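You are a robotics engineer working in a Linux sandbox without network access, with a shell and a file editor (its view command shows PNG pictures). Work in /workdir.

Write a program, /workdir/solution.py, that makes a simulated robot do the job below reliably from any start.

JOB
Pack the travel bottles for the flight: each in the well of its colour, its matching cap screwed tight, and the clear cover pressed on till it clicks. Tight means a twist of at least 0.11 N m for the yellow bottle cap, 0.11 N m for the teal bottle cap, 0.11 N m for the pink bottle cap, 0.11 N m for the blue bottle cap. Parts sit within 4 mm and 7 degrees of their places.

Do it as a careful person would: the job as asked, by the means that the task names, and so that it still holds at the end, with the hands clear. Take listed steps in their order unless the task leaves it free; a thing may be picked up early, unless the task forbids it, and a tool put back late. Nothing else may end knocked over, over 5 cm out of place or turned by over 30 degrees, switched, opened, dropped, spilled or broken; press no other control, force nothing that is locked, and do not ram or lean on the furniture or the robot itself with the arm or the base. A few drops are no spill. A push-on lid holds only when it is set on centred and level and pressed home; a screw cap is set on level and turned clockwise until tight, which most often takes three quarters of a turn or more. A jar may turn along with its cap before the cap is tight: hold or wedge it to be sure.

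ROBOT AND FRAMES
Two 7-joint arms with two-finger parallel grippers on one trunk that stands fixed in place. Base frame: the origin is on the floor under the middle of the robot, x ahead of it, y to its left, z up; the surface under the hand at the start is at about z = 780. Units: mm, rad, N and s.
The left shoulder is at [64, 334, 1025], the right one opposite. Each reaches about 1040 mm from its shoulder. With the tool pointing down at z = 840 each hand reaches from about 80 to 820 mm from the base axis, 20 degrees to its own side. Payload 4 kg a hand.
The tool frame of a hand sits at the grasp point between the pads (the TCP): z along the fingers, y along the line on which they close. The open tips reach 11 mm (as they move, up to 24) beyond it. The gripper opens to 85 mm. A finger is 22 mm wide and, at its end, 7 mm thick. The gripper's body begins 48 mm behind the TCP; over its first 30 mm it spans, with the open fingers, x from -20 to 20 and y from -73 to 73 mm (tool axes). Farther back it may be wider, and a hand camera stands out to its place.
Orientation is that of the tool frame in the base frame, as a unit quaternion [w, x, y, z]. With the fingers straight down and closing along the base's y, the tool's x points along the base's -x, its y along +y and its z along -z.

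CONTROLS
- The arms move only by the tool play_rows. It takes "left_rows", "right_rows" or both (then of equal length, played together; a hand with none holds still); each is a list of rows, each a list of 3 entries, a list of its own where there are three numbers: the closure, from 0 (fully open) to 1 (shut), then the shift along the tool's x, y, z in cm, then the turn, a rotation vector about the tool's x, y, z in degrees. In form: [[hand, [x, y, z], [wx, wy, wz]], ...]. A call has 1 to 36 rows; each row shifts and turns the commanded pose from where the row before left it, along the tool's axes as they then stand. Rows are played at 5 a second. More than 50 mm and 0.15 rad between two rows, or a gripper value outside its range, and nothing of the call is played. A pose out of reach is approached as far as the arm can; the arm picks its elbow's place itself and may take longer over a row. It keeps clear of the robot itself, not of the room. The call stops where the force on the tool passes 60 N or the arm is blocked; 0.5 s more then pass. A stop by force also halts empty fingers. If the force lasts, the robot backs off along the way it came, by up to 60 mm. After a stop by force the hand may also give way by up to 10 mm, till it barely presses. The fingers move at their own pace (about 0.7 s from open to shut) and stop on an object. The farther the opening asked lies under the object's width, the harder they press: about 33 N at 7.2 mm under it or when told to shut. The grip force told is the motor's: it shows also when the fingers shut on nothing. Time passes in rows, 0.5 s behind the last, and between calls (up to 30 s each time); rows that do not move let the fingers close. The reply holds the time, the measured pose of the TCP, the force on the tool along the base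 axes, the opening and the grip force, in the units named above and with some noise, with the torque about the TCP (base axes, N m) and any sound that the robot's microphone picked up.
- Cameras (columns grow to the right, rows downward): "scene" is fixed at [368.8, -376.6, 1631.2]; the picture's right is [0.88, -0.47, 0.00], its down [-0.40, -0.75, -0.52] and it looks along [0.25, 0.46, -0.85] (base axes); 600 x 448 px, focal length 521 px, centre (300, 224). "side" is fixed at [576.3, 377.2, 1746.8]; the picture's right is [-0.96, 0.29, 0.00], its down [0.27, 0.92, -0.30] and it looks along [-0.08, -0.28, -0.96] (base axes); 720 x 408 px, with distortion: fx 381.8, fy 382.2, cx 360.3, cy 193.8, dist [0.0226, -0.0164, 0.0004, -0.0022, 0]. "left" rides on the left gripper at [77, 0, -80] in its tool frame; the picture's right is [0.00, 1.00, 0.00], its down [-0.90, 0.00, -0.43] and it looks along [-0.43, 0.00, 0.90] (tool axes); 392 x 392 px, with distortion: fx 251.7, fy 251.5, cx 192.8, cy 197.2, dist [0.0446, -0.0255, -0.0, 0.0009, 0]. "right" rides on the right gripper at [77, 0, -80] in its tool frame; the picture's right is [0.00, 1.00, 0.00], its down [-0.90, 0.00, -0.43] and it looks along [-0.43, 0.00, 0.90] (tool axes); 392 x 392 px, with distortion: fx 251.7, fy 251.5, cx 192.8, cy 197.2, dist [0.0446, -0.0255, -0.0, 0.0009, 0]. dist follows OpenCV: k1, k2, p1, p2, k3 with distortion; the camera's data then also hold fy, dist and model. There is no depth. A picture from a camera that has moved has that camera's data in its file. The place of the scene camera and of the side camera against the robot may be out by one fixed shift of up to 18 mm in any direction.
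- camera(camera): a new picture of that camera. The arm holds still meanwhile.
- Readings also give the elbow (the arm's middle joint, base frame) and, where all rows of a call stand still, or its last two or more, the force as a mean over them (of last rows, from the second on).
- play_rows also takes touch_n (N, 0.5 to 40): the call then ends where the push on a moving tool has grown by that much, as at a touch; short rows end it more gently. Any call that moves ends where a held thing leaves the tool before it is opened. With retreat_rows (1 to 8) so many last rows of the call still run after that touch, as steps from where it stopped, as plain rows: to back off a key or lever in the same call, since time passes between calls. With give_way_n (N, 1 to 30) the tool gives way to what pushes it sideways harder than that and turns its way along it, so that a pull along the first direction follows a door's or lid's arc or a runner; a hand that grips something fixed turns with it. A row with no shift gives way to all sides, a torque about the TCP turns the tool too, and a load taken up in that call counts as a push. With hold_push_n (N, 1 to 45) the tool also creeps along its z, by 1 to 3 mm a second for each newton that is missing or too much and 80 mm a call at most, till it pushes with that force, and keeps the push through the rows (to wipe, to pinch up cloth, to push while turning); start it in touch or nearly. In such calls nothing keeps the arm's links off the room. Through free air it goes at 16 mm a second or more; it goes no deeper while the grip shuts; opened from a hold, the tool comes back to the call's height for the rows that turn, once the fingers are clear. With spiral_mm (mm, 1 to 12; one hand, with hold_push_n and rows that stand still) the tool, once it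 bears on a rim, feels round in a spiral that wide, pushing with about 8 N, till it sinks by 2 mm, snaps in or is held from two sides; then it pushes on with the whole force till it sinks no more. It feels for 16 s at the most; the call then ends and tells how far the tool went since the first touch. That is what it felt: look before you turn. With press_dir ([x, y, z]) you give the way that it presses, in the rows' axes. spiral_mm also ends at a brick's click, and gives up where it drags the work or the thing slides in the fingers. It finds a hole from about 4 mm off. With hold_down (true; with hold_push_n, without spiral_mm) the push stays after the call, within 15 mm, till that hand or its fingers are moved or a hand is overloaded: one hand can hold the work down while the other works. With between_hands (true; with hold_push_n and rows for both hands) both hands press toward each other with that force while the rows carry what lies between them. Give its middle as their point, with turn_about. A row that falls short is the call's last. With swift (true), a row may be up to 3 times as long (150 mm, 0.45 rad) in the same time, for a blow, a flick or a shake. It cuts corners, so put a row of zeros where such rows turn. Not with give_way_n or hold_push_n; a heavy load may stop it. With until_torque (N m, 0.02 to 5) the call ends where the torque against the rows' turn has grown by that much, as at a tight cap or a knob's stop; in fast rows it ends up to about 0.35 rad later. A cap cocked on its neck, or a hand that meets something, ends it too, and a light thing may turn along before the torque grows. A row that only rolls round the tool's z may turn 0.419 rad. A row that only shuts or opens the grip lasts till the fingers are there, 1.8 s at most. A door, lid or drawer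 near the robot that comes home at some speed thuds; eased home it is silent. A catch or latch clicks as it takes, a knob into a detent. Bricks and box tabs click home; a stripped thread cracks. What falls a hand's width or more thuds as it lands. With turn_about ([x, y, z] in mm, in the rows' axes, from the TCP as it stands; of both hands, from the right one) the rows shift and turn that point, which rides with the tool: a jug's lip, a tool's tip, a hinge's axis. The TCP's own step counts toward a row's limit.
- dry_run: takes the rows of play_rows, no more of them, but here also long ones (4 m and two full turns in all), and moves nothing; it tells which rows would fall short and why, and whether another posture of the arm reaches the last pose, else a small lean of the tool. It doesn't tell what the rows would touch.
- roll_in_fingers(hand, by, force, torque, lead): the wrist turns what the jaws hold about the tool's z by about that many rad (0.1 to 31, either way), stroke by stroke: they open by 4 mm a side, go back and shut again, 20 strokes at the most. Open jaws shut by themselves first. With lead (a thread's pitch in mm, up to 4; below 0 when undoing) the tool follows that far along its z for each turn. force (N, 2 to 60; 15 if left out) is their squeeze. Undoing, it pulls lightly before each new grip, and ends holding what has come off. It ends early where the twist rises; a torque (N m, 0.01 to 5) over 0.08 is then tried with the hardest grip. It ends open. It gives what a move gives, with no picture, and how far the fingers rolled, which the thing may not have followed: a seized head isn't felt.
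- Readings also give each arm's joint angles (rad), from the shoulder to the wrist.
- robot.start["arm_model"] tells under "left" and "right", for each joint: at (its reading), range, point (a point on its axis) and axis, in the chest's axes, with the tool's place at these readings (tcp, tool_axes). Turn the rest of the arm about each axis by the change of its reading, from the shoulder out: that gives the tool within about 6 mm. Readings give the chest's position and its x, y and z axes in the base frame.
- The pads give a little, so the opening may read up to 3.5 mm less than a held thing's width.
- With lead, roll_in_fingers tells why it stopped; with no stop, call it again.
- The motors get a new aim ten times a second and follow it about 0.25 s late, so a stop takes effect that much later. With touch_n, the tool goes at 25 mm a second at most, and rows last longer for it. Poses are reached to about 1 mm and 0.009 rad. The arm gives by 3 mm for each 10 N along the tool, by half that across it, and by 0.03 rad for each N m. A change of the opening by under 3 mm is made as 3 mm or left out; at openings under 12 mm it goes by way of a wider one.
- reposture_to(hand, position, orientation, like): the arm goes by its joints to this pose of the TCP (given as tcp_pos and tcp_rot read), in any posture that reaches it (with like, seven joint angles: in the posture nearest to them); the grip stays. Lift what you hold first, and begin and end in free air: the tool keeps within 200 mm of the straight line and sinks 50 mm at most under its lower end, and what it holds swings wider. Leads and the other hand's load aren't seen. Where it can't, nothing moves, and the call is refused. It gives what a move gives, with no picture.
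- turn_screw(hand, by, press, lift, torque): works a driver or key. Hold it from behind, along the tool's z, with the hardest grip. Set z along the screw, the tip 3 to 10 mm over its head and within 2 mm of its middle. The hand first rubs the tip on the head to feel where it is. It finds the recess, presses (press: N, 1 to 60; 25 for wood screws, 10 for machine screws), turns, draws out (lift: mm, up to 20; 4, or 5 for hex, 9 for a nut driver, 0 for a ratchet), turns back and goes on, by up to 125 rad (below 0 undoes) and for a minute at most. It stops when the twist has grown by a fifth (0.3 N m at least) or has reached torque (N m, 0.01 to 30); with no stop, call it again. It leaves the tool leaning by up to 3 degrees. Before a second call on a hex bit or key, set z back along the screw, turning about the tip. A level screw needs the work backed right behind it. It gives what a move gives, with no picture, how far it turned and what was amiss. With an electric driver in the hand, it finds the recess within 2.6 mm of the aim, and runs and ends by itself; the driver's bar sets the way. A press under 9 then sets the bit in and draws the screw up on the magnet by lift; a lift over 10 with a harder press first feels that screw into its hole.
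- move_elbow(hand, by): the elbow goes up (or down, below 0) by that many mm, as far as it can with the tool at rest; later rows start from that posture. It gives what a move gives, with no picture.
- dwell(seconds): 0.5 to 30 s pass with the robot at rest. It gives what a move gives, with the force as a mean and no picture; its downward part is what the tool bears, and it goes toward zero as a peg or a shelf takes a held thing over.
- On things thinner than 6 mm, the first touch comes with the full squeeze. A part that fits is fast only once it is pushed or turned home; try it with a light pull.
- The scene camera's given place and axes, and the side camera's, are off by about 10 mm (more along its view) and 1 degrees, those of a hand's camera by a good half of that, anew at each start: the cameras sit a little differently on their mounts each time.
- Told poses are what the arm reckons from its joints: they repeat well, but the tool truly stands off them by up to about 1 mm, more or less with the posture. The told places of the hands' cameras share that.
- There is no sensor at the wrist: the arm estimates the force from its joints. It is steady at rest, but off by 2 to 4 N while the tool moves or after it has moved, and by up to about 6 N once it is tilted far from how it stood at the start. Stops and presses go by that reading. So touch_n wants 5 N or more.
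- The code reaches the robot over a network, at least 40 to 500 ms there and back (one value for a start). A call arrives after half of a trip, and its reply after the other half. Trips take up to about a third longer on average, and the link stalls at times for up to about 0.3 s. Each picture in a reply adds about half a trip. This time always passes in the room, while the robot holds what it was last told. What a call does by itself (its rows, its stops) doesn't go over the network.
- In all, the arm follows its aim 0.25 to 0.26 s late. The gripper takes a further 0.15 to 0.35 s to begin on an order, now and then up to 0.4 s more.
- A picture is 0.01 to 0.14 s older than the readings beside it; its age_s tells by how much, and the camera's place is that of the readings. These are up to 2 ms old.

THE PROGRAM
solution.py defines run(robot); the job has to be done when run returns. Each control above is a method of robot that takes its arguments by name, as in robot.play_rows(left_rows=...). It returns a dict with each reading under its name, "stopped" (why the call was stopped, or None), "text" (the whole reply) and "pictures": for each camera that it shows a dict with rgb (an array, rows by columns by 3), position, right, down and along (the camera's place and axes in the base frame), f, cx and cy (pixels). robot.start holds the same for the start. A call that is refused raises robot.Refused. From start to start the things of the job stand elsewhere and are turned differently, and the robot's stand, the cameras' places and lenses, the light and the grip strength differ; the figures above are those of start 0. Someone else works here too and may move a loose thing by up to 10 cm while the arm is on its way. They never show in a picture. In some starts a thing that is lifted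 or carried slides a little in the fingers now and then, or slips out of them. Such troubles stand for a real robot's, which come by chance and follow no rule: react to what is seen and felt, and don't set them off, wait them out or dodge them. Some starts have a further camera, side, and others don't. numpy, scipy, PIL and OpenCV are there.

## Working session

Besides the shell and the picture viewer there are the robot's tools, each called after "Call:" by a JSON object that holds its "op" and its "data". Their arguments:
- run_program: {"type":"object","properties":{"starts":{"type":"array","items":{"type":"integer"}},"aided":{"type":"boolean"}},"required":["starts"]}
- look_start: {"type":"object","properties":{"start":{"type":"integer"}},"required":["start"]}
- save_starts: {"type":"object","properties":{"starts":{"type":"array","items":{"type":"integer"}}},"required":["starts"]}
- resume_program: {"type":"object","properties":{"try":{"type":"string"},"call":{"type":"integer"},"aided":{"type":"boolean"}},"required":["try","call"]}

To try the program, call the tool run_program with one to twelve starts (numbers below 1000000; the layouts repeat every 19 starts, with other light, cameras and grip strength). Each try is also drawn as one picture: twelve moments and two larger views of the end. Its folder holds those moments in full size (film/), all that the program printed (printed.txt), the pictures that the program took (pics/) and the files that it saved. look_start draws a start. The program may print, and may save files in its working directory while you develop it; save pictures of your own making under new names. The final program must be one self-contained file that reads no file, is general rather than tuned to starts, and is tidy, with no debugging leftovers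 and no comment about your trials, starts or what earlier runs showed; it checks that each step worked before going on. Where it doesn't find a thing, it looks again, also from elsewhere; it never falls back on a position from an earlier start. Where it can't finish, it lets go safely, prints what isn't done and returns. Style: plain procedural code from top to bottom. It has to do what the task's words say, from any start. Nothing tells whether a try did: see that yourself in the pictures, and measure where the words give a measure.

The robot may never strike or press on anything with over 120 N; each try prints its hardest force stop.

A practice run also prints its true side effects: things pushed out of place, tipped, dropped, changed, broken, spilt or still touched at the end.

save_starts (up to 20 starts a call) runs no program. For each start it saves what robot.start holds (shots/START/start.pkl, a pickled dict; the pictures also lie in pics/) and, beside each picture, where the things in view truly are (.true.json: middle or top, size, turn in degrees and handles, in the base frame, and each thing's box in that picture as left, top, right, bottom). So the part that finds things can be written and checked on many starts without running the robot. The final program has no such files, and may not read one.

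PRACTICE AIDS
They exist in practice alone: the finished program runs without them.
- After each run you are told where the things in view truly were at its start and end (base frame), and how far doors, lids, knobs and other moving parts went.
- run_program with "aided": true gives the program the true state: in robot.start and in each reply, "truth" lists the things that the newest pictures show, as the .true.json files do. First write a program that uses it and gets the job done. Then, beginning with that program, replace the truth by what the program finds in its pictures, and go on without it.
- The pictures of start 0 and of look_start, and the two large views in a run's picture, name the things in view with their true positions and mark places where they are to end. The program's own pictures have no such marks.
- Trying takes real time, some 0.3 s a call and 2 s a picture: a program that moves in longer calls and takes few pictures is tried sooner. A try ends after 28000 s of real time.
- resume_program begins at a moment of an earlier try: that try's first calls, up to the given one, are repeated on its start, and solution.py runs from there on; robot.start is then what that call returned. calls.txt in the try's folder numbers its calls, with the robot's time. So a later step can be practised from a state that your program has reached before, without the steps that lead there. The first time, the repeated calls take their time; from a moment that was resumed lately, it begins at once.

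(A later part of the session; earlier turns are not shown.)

Call:
{"op": "run_program", "data": {"starts": [1000,1001,1002,1003,1004,1005,1006,1007,1008,1009,1010,1011]}}

```text
start 1000: the program ran to its end; ended at 1070 s after 564 calls; force stops 0; side effects: none; picture: runs/040_start1000/film.png
truly, at the start (base frame, mm): bottle caddy middle [695.0, -10.0, 805.0], turned -90.0 degrees; yellow travel bottle middle [755.0, -310.0, 834.0], turned -90.0 degrees; teal travel bottle middle [488.0, -296.0, 798.0], turned 81.0 degrees; pink travel bottle middle [645.0, -310.0, 834.0], turned -90.0 degrees; blue travel bottle middle [755.0, -220.0, 834.0], turned -90.0 degrees; yellow bottle cap middle [625.0, 180.0, 799.0], turned -90.0 degrees; teal bottle cap middle [548.0, 372.0, 795.0], turned 83.0 degrees; pink bottle cap middle [548.0, -9.0, 795.0], turned 121.0 degrees; blue bottle cap middle [664.0, 396.0, 799.0], turned 165.0 degrees; clear caddy cover middle [795.0, 270.0, 852.0], turned -90.0 degrees
truly, at the end (base frame, mm): bottle caddy middle [691.0, -10.0, 805.0], turned -92.0 degrees; yellow travel bottle middle [695.0, 74.0, 842.0], turned -6.0 degrees; teal travel bottle middle [692.0, 18.0, 842.0], turned 174.0 degrees; pink travel bottle middle [690.0, -38.0, 842.0], turned -6.0 degrees; blue travel bottle middle [688.0, -94.0, 842.0], turned -96.0 degrees; yellow bottle cap middle [695.0, 74.0, 880.0], turned -78.0 degrees; teal bottle cap middle [692.0, 18.0, 880.0], turned 17.0 degrees; pink bottle cap middle [690.0, -38.0, 880.0], turned 104.0 degrees; blue bottle cap middle [688.0, -94.0, 880.0], turned 177.0 degrees; clear caddy cover middle [691.0, -10.0, 861.0], turned -92.0 degrees; left hasp middle [544.0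, -740.0, 873.0], turned to 100.0 degrees (shut 0.0, open 100.0); iron heat dial middle [845.0, -535.0, 865.0], turned to 0.0 degrees (shut 0.0, open 270.0)
truly, parts that move: iron heat dial turns from 0 (shut) to 270 (open) degrees: 0 at the start, 0 to 0 on the way, 0 at the end; left hasp turns from 0 (shut) to 100 (open) degrees: 100 at the start, 100 to 100 on the way, 100 at the end

start 1001: the program ran to its end; ended at 970 s after 476 calls; force stops 0; side effects: none; picture: runs/040_start1001/film.png
truly, at the start (base frame, mm): bottle caddy middle [599.0, -53.0, 805.0], turned -90.0 degrees; yellow travel bottle middle [659.0, -353.0, 834.0], turned -90.0 degrees; teal travel bottle middle [393.0, -37.0, 798.0], turned 4.0 degrees; pink travel bottle middle [391.0, -325.0, 798.0], turned 3.0 degrees; blue travel bottle middle [659.0, -263.0, 834.0], turned -90.0 degrees; yellow bottle cap middle [481.0, 356.0, 799.0], turned -162.0 degrees; teal bottle cap middle [529.0, 277.0, 799.0], turned -90.0 degrees; pink bottle cap middle [589.0, 207.0, 799.0], turned -90.0 degrees; blue bottle cap middle [519.0, 207.0, 799.0], turned -90.0 degrees; clear caddy cover middle [699.0, 227.0, 852.0], turned -90.0 degrees; grey felt board middle [629.0, -53.0, 784.0], turned -90.0 degrees
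truly, at the end (base frame, mm): bottle caddy middle [602.0, -50.0, 805.0], turned -91.0 degrees; yellow travel bottle middle [603.0, 34.0, 842.0], turned -5.0 degrees; teal travel bottle middle [602.0, -22.0, 842.0], turned 85.0 degrees; pink travel bottle middle [601.0, -78.0, 842.0], turned 175.0 degrees; blue travel bottle middle [601.0, -134.0, 842.0], turned -95.0 degrees; yellow bottle cap middle [603.0, 34.0, 880.0], turned -166.0 degrees; teal bottle cap middle [602.0, -22.0, 880.0], turned -94.0 degrees; pink bottle cap middle [601.0, -78.0, 880.0], turned -47.0 degrees; blue bottle cap middle [601.0, -134.0, 880.0], turned -126.0 degrees; clear caddy cover middle [602.0, -50.0, 861.0], turned -91.0 degrees; iron heat dial middle [745.0, -585.0, 865.0], turned to 0.0 degrees (shut 0.0, open 270.0); left hasp middle [444.0, -790.0, 873.0], turned to 100.0 degrees (shut 0.0, open 100.0); iron middle [730.0, -585.0, 862.0], turned 0.0 degrees; silicone iron rest middle [730.0, -585.0, 783.0], turned 0.0 degrees; denim shorts middle [750.0, 591.0, 783.0], its own corners (two of the hem, then the upper outer ends) [[460.0, 401.0, 782.0], [1040.0, 401.0, 782.0], [938.0, 769.0, 783.0], [563.0, 769.0, 786.0]], the middle of its top edge [750.0, 769.0, 782.0], 100% lying open
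truly, parts that move: iron heat dial turns from 0 (shut) to 270 (open) degrees: 0 at the start, 0 to 0 on the way, 0 at the end; left hasp turns from 0 (shut) to 100 (open) degrees: 100 at the start, 100 to 100 on the way, 100 at the end

start 1002: the program ran to its end; ended at 1020 s after 420 calls; force stops 0; side effects: none; picture: runs/040_start1002/film.png
truly, at the start (base frame, mm): bottle caddy middle [679.0, -58.0, 805.0], turned -90.0 degrees; yellow travel bottle middle [741.0, -357.0, 834.0], turned -90.0 degrees; teal travel bottle middle [630.0, -268.0, 834.0], turned -90.0 degrees; pink travel bottle middle [631.0, -358.0, 834.0], turned -90.0 degrees; blue travel bottle middle [740.0, -267.0, 834.0], turned -90.0 degrees; yellow bottle cap middle [608.0, 132.0, 799.0], turned -90.0 degrees; teal bottle cap middle [553.0, 341.0, 799.0], turned -99.0 degrees; pink bottle cap middle [667.0, 202.0, 799.0], turned -90.0 degrees; blue bottle cap middle [597.0, 202.0, 799.0], turned -90.0 degrees; clear caddy cover middle [777.0, 223.0, 852.0], turned -90.0 degrees; grey felt board middle [709.0, -58.0, 784.0], turned -90.0 degrees
truly, at the end (base frame, mm): bottle caddy middle [678.0, -60.0, 805.0], turned -91.0 degrees; yellow travel bottle middle [679.0, 24.0, 842.0], turned -5.0 degrees; teal travel bottle middle [678.0, -32.0, 842.0], turned -95.0 degrees; pink travel bottle middle [677.0, -88.0, 842.0], turned -5.0 degrees; blue travel bottle middle [676.0, -144.0, 842.0], turned -95.0 degrees; yellow bottle cap middle [679.0, 24.0, 880.0], turned -80.0 degrees; teal bottle cap middle [678.0, -32.0, 880.0], turned -110.0 degrees; pink bottle cap middle [677.0, -88.0, 880.0], turned -81.0 degrees; blue bottle cap middle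 [676.0, -144.0, 880.0], turned -140.0 degrees; clear caddy cover middle [678.0, -60.0, 861.0], turned -91.0 degrees; left hasp middle [544.0, -790.0, 873.0], turned to 100.0 degrees (shut 0.0, open 100.0); iron heat dial middle [845.0, -585.0, 865.0], turned to 0.0 degrees (shut 0.0, open 270.0)
truly, parts that move: left hasp turns from 0 (shut) to 100 (open) degrees: 100 at the start, 100 to 100 on the way, 100 at the end; iron heat dial turns from 0 (shut) to 270 (open) degrees: 0 at the start, 0 to 0 on the way, 0 at the end

start 1003: the program ran to its end; ended at 1058 s after 489 calls; force stops 0; side effects: none; picture: runs/040_start1003/film.png
truly, at the start (base frame, mm): bottle caddy middle [595.0, -110.0, 805.0], turned -90.0 degrees; yellow travel bottle middle [655.0, -410.0, 834.0], turned -90.0 degrees; teal travel bottle middle [545.0, -320.0, 834.0], turned -90.0 degrees; pink travel bottle middle [545.0, -410.0, 834.0], turned -90.0 degrees; blue travel bottle middle [655.0, -320.0, 834.0], turned -90.0 degrees; yellow bottle cap middle [448.0, 41.0, 795.0], turned -55.0 degrees; teal bottle cap middle [507.0, 309.0, 799.0], turned -174.0 degrees; pink bottle cap middle [585.0, 150.0, 799.0], turned -90.0 degrees; blue bottle cap middle [449.0, 129.0, 795.0], turned -93.0 degrees; clear caddy cover middle [695.0, 170.0, 852.0], turned -90.0 degrees; grey felt board middle [625.0, -110.0, 784.0], turned -90.0 degrees
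truly, at the end (base frame, mm): bottle caddy middle [600.0, -108.0, 805.0], turned -91.0 degrees; yellow travel bottle middle [601.0, -24.0, 842.0], turned -5.0 degrees; teal travel bottle middle [600.0, -80.0, 842.0], turned -95.0 degrees; pink travel bottle middle [599.0, -136.0, 842.0], turned -5.0 degrees; blue travel bottle middle [599.0, -192.0, 842.0], turned -95.0 degrees; yellow bottle cap middle [601.0, -24.0, 880.0], turned -109.0 degrees; teal bottle cap middle [600.0, -80.0, 880.0], turned -175.0 degrees; pink bottle cap middle [599.0, -136.0, 880.0], turned -152.0 degrees; blue bottle cap middle [599.0, -192.0, 880.0], turned -148.0 degrees; clear caddy cover middle [600.0, -108.0, 861.0], turned -91.0 degrees; iron heat dial middle [745.0, -635.0, 865.0], turned to 0.0 degrees (shut 0.0, open 270.0); iron middle [730.0, -635.0, 862.0], turned 0.0 degrees; denim shorts middle [750.0, 541.0, 783.0], its own corners (two of the hem, then the upper outer ends) [[460.0, 351.0, 782.0], [1040.0, 351.0, 782.0], [938.0, 719.0, 783.0], [563.0, 719.0, 786.0]], the middle of its top edge [750.0, 719.0, 782.0], 100% lying open; silicone iron rest middle [730.0, -635.0, 783.0], turned 0.0 degrees; left hasp middle [444.0, -840.0, 873.0], turned to 100.0 degrees (shut 0.0, open 100.0)
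truly, parts that move: iron heat dial turns from 0 (shut) to 270 (open) degrees: 0 at the start, 0 to 0 on the way, 0 at the end; left hasp turns from 0 (shut) to 100 (open) degrees: 100 at the start, 100 to 100 on the way, 100 at the end

start 1004: the program ran to its end; ended at 828 s after 398 calls; force stops 0; side effects: none; picture: runs/040_start1004/film.png
truly, at the start (base frame, mm): bottle caddy middle [654.0, -7.0, 805.0], turned -91.0 degrees; yellow travel bottle middle [711.0, -308.0, 834.0], turned -91.0 degrees; teal travel bottle middle [602.0, -216.0, 834.0], turned -91.0 degrees; pink travel bottle middle [601.0, -306.0, 834.0], turned -91.0 degrees; blue travel bottle middle [712.0, -218.0, 834.0], turned -91.0 degrees; yellow bottle cap middle [586.0, 184.0, 799.0], turned -91.0 degrees; teal bottle cap middle [658.0, 406.0, 799.0], turned -23.0 degrees; pink bottle cap middle [647.0, 253.0, 799.0], turned -91.0 degrees; blue bottle cap middle [577.0, 254.0, 799.0], turned -91.0 degrees; clear caddy cover middle [757.0, 272.0, 852.0], turned -91.0 degrees; grey felt board middle [684.0, -7.0, 784.0], turned -91.0 degrees
truly, at the end (base frame, mm): bottle caddy middle [657.0, -5.0, 805.0], turned -91.0 degrees; yellow travel bottle middle [658.0, 79.0, 842.0], turned -5.0 degrees; teal travel bottle middle [657.0, 23.0, 842.0], turned -95.0 degrees; pink travel bottle middle [656.0, -33.0, 842.0], turned -5.0 degrees; blue travel bottle middle [655.0, -89.0, 842.0], turned -95.0 degrees; yellow bottle cap middle [658.0, 79.0, 880.0], turned -84.0 degrees; teal bottle cap middle [657.0, 23.0, 880.0], turned -58.0 degrees; pink bottle cap middle [656.0, -33.0, 880.0], turned -52.0 degrees; blue bottle cap middle [655.0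, -89.0, 880.0], turned -114.0 degrees; clear caddy cover middle [657.0, -5.0, 861.0], turned -91.0 degrees; iron heat dial middle [845.0, -535.0, 865.0], turned to 0.0 degrees (shut 0.0, open 270.0)
truly, parts that move: iron heat dial turns from 0 (shut) to 270 (open) degrees: 0 at the start, 0 to 0 on the way, 0 at the end

start 1005: the program ran to its end; ended at 911 s after 405 calls; force stops 0; side effects: none; picture: runs/040_start1005/film.png
truly, at the start (base frame, mm): bottle caddy middle [668.0, -101.0, 805.0], turned -91.0 degrees; yellow travel bottle middle [723.0, -402.0, 834.0], turned -91.0 degrees; teal travel bottle middle [614.0, -310.0, 834.0], turned -91.0 degrees; pink travel bottle middle [613.0, -400.0, 834.0], turned -91.0 degrees; blue travel bottle middle [724.0, -312.0, 834.0], turned -91.0 degrees; yellow bottle cap middle [601.0, 90.0, 799.0], turned -91.0 degrees; teal bottle cap middle [571.0, 320.0, 799.0], turned -11.0 degrees; pink bottle cap middle [663.0, 159.0, 799.0], turned -91.0 degrees; blue bottle cap middle [647.0, 323.0, 799.0], turned 158.0 degrees; clear caddy cover middle [773.0, 178.0, 852.0], turned -91.0 degrees; grey felt board middle [698.0, -101.0, 784.0], turned -91.0 degrees
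truly, at the end (base frame, mm): bottle caddy middle [666.0, -101.0, 805.0], turned -92.0 degrees; yellow travel bottle middle [669.0, -17.0, 842.0], turned -6.0 degrees; teal travel bottle middle [667.0, -73.0, 842.0], turned -96.0 degrees; pink travel bottle middle [665.0, -129.0, 842.0], turned -6.0 degrees; blue travel bottle middle [662.0, -185.0, 842.0], turned -96.0 degrees; yellow bottle cap middle [669.0, -17.0, 880.0], turned -140.0 degrees; teal bottle cap middle [667.0, -73.0, 880.0], turned -64.0 degrees; pink bottle cap middle [665.0, -129.0, 880.0], turned -142.0 degrees; blue bottle cap middle [662.0, -185.0, 880.0], turned 141.0 degrees; clear caddy cover middle [666.0, -101.0, 861.0], turned -92.0 degrees
truly, parts that move: iron heat dial turns from 0 (shut) to 270 (open) degrees: 0 at the start, 0 to 0 on the way, 0 at the end

start 1006: the program ran to its end; ended at 942 s after 453 calls; force stops 0; side effects: none; picture: runs/040_start1006/film.png
truly, at the start (base frame, mm): bottle caddy middle [695.0, -110.0, 805.0], turned -90.0 degrees; yellow travel bottle middle [755.0, -410.0, 834.0], turned -90.0 degrees; teal travel bottle middle [645.0, -320.0, 834.0], turned -90.0 degrees; pink travel bottle middle [488.0, -422.0, 798.0], turned -61.0 degrees; blue travel bottle middle [755.0, -320.0, 834.0], turned -90.0 degrees; yellow bottle cap middle [549.0, 36.0, 795.0], turned -80.0 degrees; teal bottle cap middle [625.0, 220.0, 799.0], turned -90.0 degrees; pink bottle cap middle [685.0, 150.0, 799.0], turned -90.0 degrees; blue bottle cap middle [580.0, 294.0, 799.0], turned 59.0 degrees; clear caddy cover middle [795.0, 170.0, 852.0], turned -90.0 degrees
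truly, at the end (base frame, mm): bottle caddy middle [696.0, -109.0, 805.0], turned -91.0 degrees; yellow travel bottle middle [698.0, -25.0, 842.0], turned -5.0 degrees; teal travel bottle middle [697.0, -81.0, 842.0], turned -95.0 degrees; pink travel bottle middle [696.0, -137.0, 842.0], turned 175.0 degrees; blue travel bottle middle [694.0, -193.0, 842.0], turned -95.0 degrees; yellow bottle cap middle [698.0, -25.0, 880.0], turned -108.0 degrees; teal bottle cap middle [697.0, -81.0, 880.0], turned -121.0 degrees; pink bottle cap middle [696.0, -137.0, 880.0], turned -138.0 degrees; blue bottle cap middle [694.0, -193.0, 880.0], turned -9.0 degrees; clear caddy cover middle [696.0, -109.0, 861.0], turned -91.0 degrees
truly, parts that move: iron heat dial turns from 0 (shut) to 270 (open) degrees: 0 at the start, 0 to 0 on the way, 0 at the end

start 1007: the program ran to its end; ended at 899 s after 451 calls; force stops 0; side effects: none; picture: runs/040_start1007/film.png
truly, at the start (base frame, mm): bottle caddy middle [575.0, 43.0, 805.0], turned -89.0 degrees; yellow travel bottle middle [642.0, -256.0, 834.0], turned -89.0 degrees; teal travel bottle middle [530.0, -168.0, 834.0], turned -89.0 degrees; pink travel bottle middle [532.0, -258.0, 834.0], turned -89.0 degrees; blue travel bottle middle [640.0, -166.0, 834.0], turned -89.0 degrees; yellow bottle cap middle [461.0, 442.0, 799.0], turned -10.0 degrees; teal bottle cap middle [498.0, 371.0, 799.0], turned -89.0 degrees; pink bottle cap middle [559.0, 303.0, 799.0], turned -89.0 degrees; blue bottle cap middle [514.0, 446.0, 799.0], turned -132.0 degrees; clear caddy cover middle [669.0, 325.0, 852.0], turned -89.0 degrees; grey felt board middle [605.0, 44.0, 784.0], turned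 -89.0 degrees
truly, at the end (base frame, mm): bottle caddy middle [578.0, 41.0, 805.0], turned -90.0 degrees; yellow travel bottle middle [578.0, 125.0, 842.0], turned -4.0 degrees; teal travel bottle middle [578.0, 69.0, 842.0], turned -94.0 degrees; pink travel bottle middle [578.0, 13.0, 842.0], turned -4.0 degrees; blue travel bottle middle [578.0, -43.0, 842.0], turned -4.0 degrees; yellow bottle cap middle [578.0, 125.0, 880.0], turned -117.0 degrees; teal bottle cap middle [578.0, 69.0, 880.0], turned -91.0 degrees; pink bottle cap middle [578.0, 13.0, 880.0], turned -50.0 degrees; blue bottle cap middle [578.0, -43.0, 880.0], turned -157.0 degrees; clear caddy cover middle [578.0, 41.0, 861.0], turned -90.0 degrees; left hasp middle [444.0, -690.0, 873.0], turned to 100.0 degrees (shut 0.0, open 100.0); iron middle [730.0, -485.0, 862.0], turned 0.0 degrees; silicone iron rest middle [730.0, -485.0, 783.0], turned 0.0 degrees
truly, parts that move: iron heat dial turns from 0 (shut) to 270 (open) degrees: 0 at the start, 0 to 0 on the way, 0 at the end; left hasp turns from 0 (shut) to 100 (open) degrees: 100 at the start, 100 to 100 on the way, 100 at the end

start 1008: the program ran to its end; ended at 1099 s after 496 calls; force stops 0; side effects: none; picture: runs/040_start1008/film.png
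truly, at the start (base frame, mm): bottle caddy middle [645.0, -160.0, 805.0], turned -90.0 degrees; yellow travel bottle middle [705.0, -460.0, 834.0], turned -90.0 degrees; teal travel bottle middle [595.0, -370.0, 834.0], turned -90.0 degrees; pink travel bottle middle [595.0, -460.0, 834.0], turned -90.0 degrees; blue travel bottle middle [438.0, -446.0, 798.0], turned 108.0 degrees; yellow bottle cap middle [500.0, 77.0, 795.0], turned -94.0 degrees; teal bottle cap middle [535.0, 250.0, 799.0], turned -33.0 degrees; pink bottle cap middle [635.0, 100.0, 799.0], turned -90.0 degrees; blue bottle cap middle [500.0, -124.0, 795.0], turned -166.0 degrees; clear caddy cover middle [745.0, 120.0, 852.0], turned -90.0 degrees
truly, at the end (base frame, mm): bottle caddy middle [645.0, -159.0, 805.0], turned -91.0 degrees; yellow travel bottle middle [646.0, -75.0, 842.0], turned 85.0 degrees; teal travel bottle middle [645.0, -131.0, 842.0], turned -95.0 degrees; pink travel bottle middle [644.0, -187.0, 842.0], turned -5.0 degrees; blue travel bottle middle [643.0, -243.0, 842.0], turned 85.0 degrees; yellow bottle cap middle [646.0, -75.0, 880.0], turned -144.0 degrees; teal bottle cap middle [645.0, -131.0, 880.0], turned -87.0 degrees; pink bottle cap middle [644.0, -187.0, 880.0], turned -136.0 degrees; blue bottle cap middle [643.0, -243.0, 880.0], turned 150.0 degrees; clear caddy cover middle [645.0, -159.0, 861.0], turned -92.0 degrees; iron heat dial middle [795.0, -685.0, 865.0], turned to 0.0 degrees (shut 0.0, open 270.0); denim shorts middle [800.0, 491.0, 783.0], its own corners (two of the hem, then the upper outer ends) [[510.0, 301.0, 782.0], [1090.0, 301.0, 782.0], [988.0, 669.0, 783.0], [613.0, 669.0, 786.0]], the middle of its top edge [800.0,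 669.0, 782.0], 100% lying open
truly, parts that move: iron heat dial turns from 0 (shut) to 270 (open) degrees: 0 at the start, 0 to 0 on the way, 0 at the end; left hasp turns from 0 (shut) to 100 (open) degrees: 100 at the start, 100 to 100 on the way, 100 at the end

start 1009: the program ran to its end; ended at 982 s after 451 calls; force stops 0; side effects: none; picture: runs/040_start1009/film.png
truly, at the start (base frame, mm): bottle caddy middle [595.0, -10.0, 805.0], turned -90.0 degrees; yellow travel bottle middle [655.0, -310.0, 834.0], turned -90.0 degrees; teal travel bottle middle [545.0, -220.0, 834.0], turned -90.0 degrees; pink travel bottle middle [545.0, -310.0, 834.0], turned -90.0 degrees; blue travel bottle middle [655.0, -220.0, 834.0], turned -90.0 degrees; yellow bottle cap middle [504.0, 392.0, 799.0], turned 157.0 degrees; teal bottle cap middle [447.0, 378.0, 795.0], turned 137.0 degrees; pink bottle cap middle [561.0, 395.0, 799.0], turned 55.0 degrees; blue bottle cap middle [446.0, 106.0, 794.0], turned 177.0 degrees; clear caddy cover middle [695.0, 270.0, 852.0], turned -90.0 degrees; grey felt board middle [625.0, -10.0, 784.0], turned -90.0 degrees
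truly, at the end (base frame, mm): bottle caddy middle [597.0, -8.0, 805.0], turned -91.0 degrees; yellow travel bottle middle [598.0, 76.0, 842.0], turned -5.0 degrees; teal travel bottle middle [597.0, 20.0, 842.0], turned -95.0 degrees; pink travel bottle middle [596.0, -36.0, 842.0], turned -5.0 degrees; blue travel bottle middle [595.0, -92.0, 842.0], turned -95.0 degrees; yellow bottle cap middle [598.0, 76.0, 880.0], turned 146.0 degrees; teal bottle cap middle [597.0, 20.0, 880.0], turned 134.0 degrees; pink bottle cap middle [596.0, -36.0, 880.0], turned 22.0 degrees; blue bottle cap middle [595.0, -92.0, 880.0], turned 133.0 degrees; clear caddy cover middle [597.0, -8.0, 861.0], turned -91.0 degrees; left hasp middle [444.0, -740.0, 873.0], turned to 100.0 degrees (shut 0.0, open 100.0); iron heat dial middle [745.0, -535.0, 865.0], turned to 0.0 degrees (shut 0.0, open 270.0); iron middle [730.0, -535.0, 862.0], turned 0.0 degrees; silicone iron rest middle [730.0, -535.0, 783.0], turned 0.0 degrees; denim shorts middle [750.0, 641.0, 783.0], its own corners (two of the hem, then the upper outer ends) [[460.0, 451.0, 782.0], [1040.0, 451.0, 782.0], [938.0, 819.0, 783.0], [563.0, 819.0, 786.0]], the middle of its top edge [750.0, 819.0, 782.0], 100% lying open
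truly, parts that move: iron heat dial turns from 0 (shut) to 270 (open) degrees: 0 at the start, 0 to 0 on the way, 0 at the end; left hasp turns from 0 (shut) to 100 (open) degrees: 100 at the start, 100 to 100 on the way, 100 at the end

start 1010: the program ran to its end; ended at 1061 s after 482 calls; force stops 0; side effects: none; picture: runs/040_start1010/film.png
truly, at the start (base frame, mm): bottle caddy middle [695.0, -110.0, 805.0], turned -90.0 degrees; yellow travel bottle middle [755.0, -410.0, 834.0], turned -90.0 degrees; teal travel bottle middle [645.0, -320.0, 834.0], turned -90.0 degrees; pink travel bottle middle [492.0, -379.0, 798.0], turned -20.0 degrees; blue travel bottle middle [755.0, -320.0, 834.0], turned -90.0 degrees; yellow bottle cap middle [550.0, 141.0, 795.0], turned 179.0 degrees; teal bottle cap middle [625.0, 220.0, 799.0], turned -90.0 degrees; pink bottle cap middle [597.0, 309.0, 799.0], turned 112.0 degrees; blue bottle cap middle [547.0, 211.0, 795.0], turned -89.0 degrees; clear caddy cover middle [795.0, 170.0, 852.0], turned -90.0 degrees; grey felt board middle [725.0, -110.0, 784.0], turned -90.0 degrees
truly, at the end (base frame, mm): bottle caddy middle [694.0, -112.0, 805.0], turned -91.0 degrees; yellow travel bottle middle [695.0, -28.0, 842.0], turned -5.0 degrees; teal travel bottle middle [694.0, -84.0, 842.0], turned -95.0 degrees; pink travel bottle middle [693.0, -140.0, 842.0], turned -5.0 degrees; blue travel bottle middle [692.0, -196.0, 842.0], turned -95.0 degrees; yellow bottle cap middle [695.0, -28.0, 880.0], turned 123.0 degrees; teal bottle cap middle [694.0, -84.0, 880.0], turned -48.0 degrees; pink bottle cap middle [693.0, -140.0, 880.0], turned 20.0 degrees; blue bottle cap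 middle [692.0, -196.0, 880.0], turned -143.0 degrees; clear caddy cover middle [694.0, -112.0, 861.0], turned -91.0 degrees
truly, parts that move: iron heat dial turns from 0 (shut) to 270 (open) degrees: 0 at the start, 0 to 0 on the way, 0 at the end

start 1011: the program ran to its end; ended at 927 s after 418 calls; force stops 0; side effects: none; picture: runs/040_start1011/film.png
truly, at the start (base frame, mm): bottle caddy middle [605.0, -1.0, 805.0], turned -92.0 degrees; yellow travel bottle middle [653.0, -303.0, 834.0], turned -92.0 degrees; teal travel bottle middle [547.0, -208.0, 834.0], turned -92.0 degrees; pink travel bottle middle [543.0, -298.0, 834.0], turned -92.0 degrees; blue travel bottle middle [657.0, -213.0, 834.0], turned -92.0 degrees; yellow bottle cap middle [583.0, 413.0, 799.0], turned 84.0 degrees; teal bottle cap middle [549.0, 332.0, 799.0], turned -92.0 degrees; pink bottle cap middle [606.0, 260.0, 799.0], turned -92.0 degrees; blue bottle cap middle [531.0, 413.0, 799.0], turned -138.0 degrees; clear caddy cover middle [716.0, 275.0, 852.0], turned -92.0 degrees; grey felt board middle [635.0, -2.0, 784.0], turned -92.0 degrees
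truly, at the end (base frame, mm): bottle caddy middle [606.0, -2.0, 805.0], turned -93.0 degrees; yellow travel bottle middle [611.0, 82.0, 842.0], turned -8.0 degrees; teal travel bottle middle [608.0, 26.0, 842.0], turned -98.0 degrees; pink travel bottle middle [605.0, -30.0, 842.0], turned -8.0 degrees; blue travel bottle middle [601.0, -86.0, 842.0], turned -98.0 degrees; yellow bottle cap middle [611.0, 82.0, 880.0], turned 67.0 degrees; teal bottle cap middle [608.0, 26.0, 880.0], turned -100.0 degrees; pink bottle cap middle [605.0, -30.0, 880.0], turned -49.0 degrees; blue bottle cap middle [601.0, -86.0, 880.0], turned -143.0 degrees; clear caddy cover middle [606.0, -2.0, 861.0], turned -94.0 degrees; left hasp middle [494.0, -740.0, 873.0], turned to 100.0 degrees (shut 0.0, open 100.0); iron heat dial middle [795.0, -535.0, 865.0], turned to 0.0 degrees (shut 0.0, open 270.0); iron middle [780.0, -535.0, 862.0], turned 0.0 degrees; silicone iron rest middle [780.0, -535.0, 783.0], turned 0.0 degrees
truly, parts that move: left hasp turns from 0 (shut) to 100 (open) degrees: 100 at the start, 100 to 100 on the way, 100 at the end; iron heat dial turns from 0 (shut) to 270 (open) degrees: 0 at the start, 0 to 0 on the way, 0 at the end
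```

```bash
cd /workdir; cat src/a_head.py src/b_vision.py src/c_motion.py src/d_task.py | cmp - solution.py && echo "solution.py is the clean build"; for d in runs/040_*; do echo "$d: printed=[$(cat $d/printed.txt 2>/dev/null | head -3)]"; done; ls runs/040_start1000; ls runs | tail -3; tail -12 runs/040_start1000/calls.txt | cut -c1-260
```

```text
solution.py is the clean build
runs/040_start1000: printed=[]
runs/040_start1001: printed=[]
runs/040_start1002: printed=[]
runs/040_start1003: printed=[]
runs/040_start1004: printed=[]
runs/040_start1005: printed=[]
runs/040_start1006: printed=[]
runs/040_start1007: printed=[]
runs/040_start1008: printed=[]
runs/040_start1009: printed=[]
runs/040_start1010: printed=[]
runs/040_start1011: printed=[]
calls.txt
film
film.png
pics
printed.txt
solution.py
040_start1009
040_start1010
040_start1011
553 1046.6 s play_rows
554 1046.7 s camera
555 1048.9 s play_rows
556 1054.5 s play_rows
557 1057.5 s play_rows
558 1061.7 s play_rows
559 1062.8 s play_rows
560 1064.2 s play_rows
561 1065.5 s play_rows
562 1065.6 s dry_run
563 1066.4 s play_rows
564 1070.0 s play_rows
```

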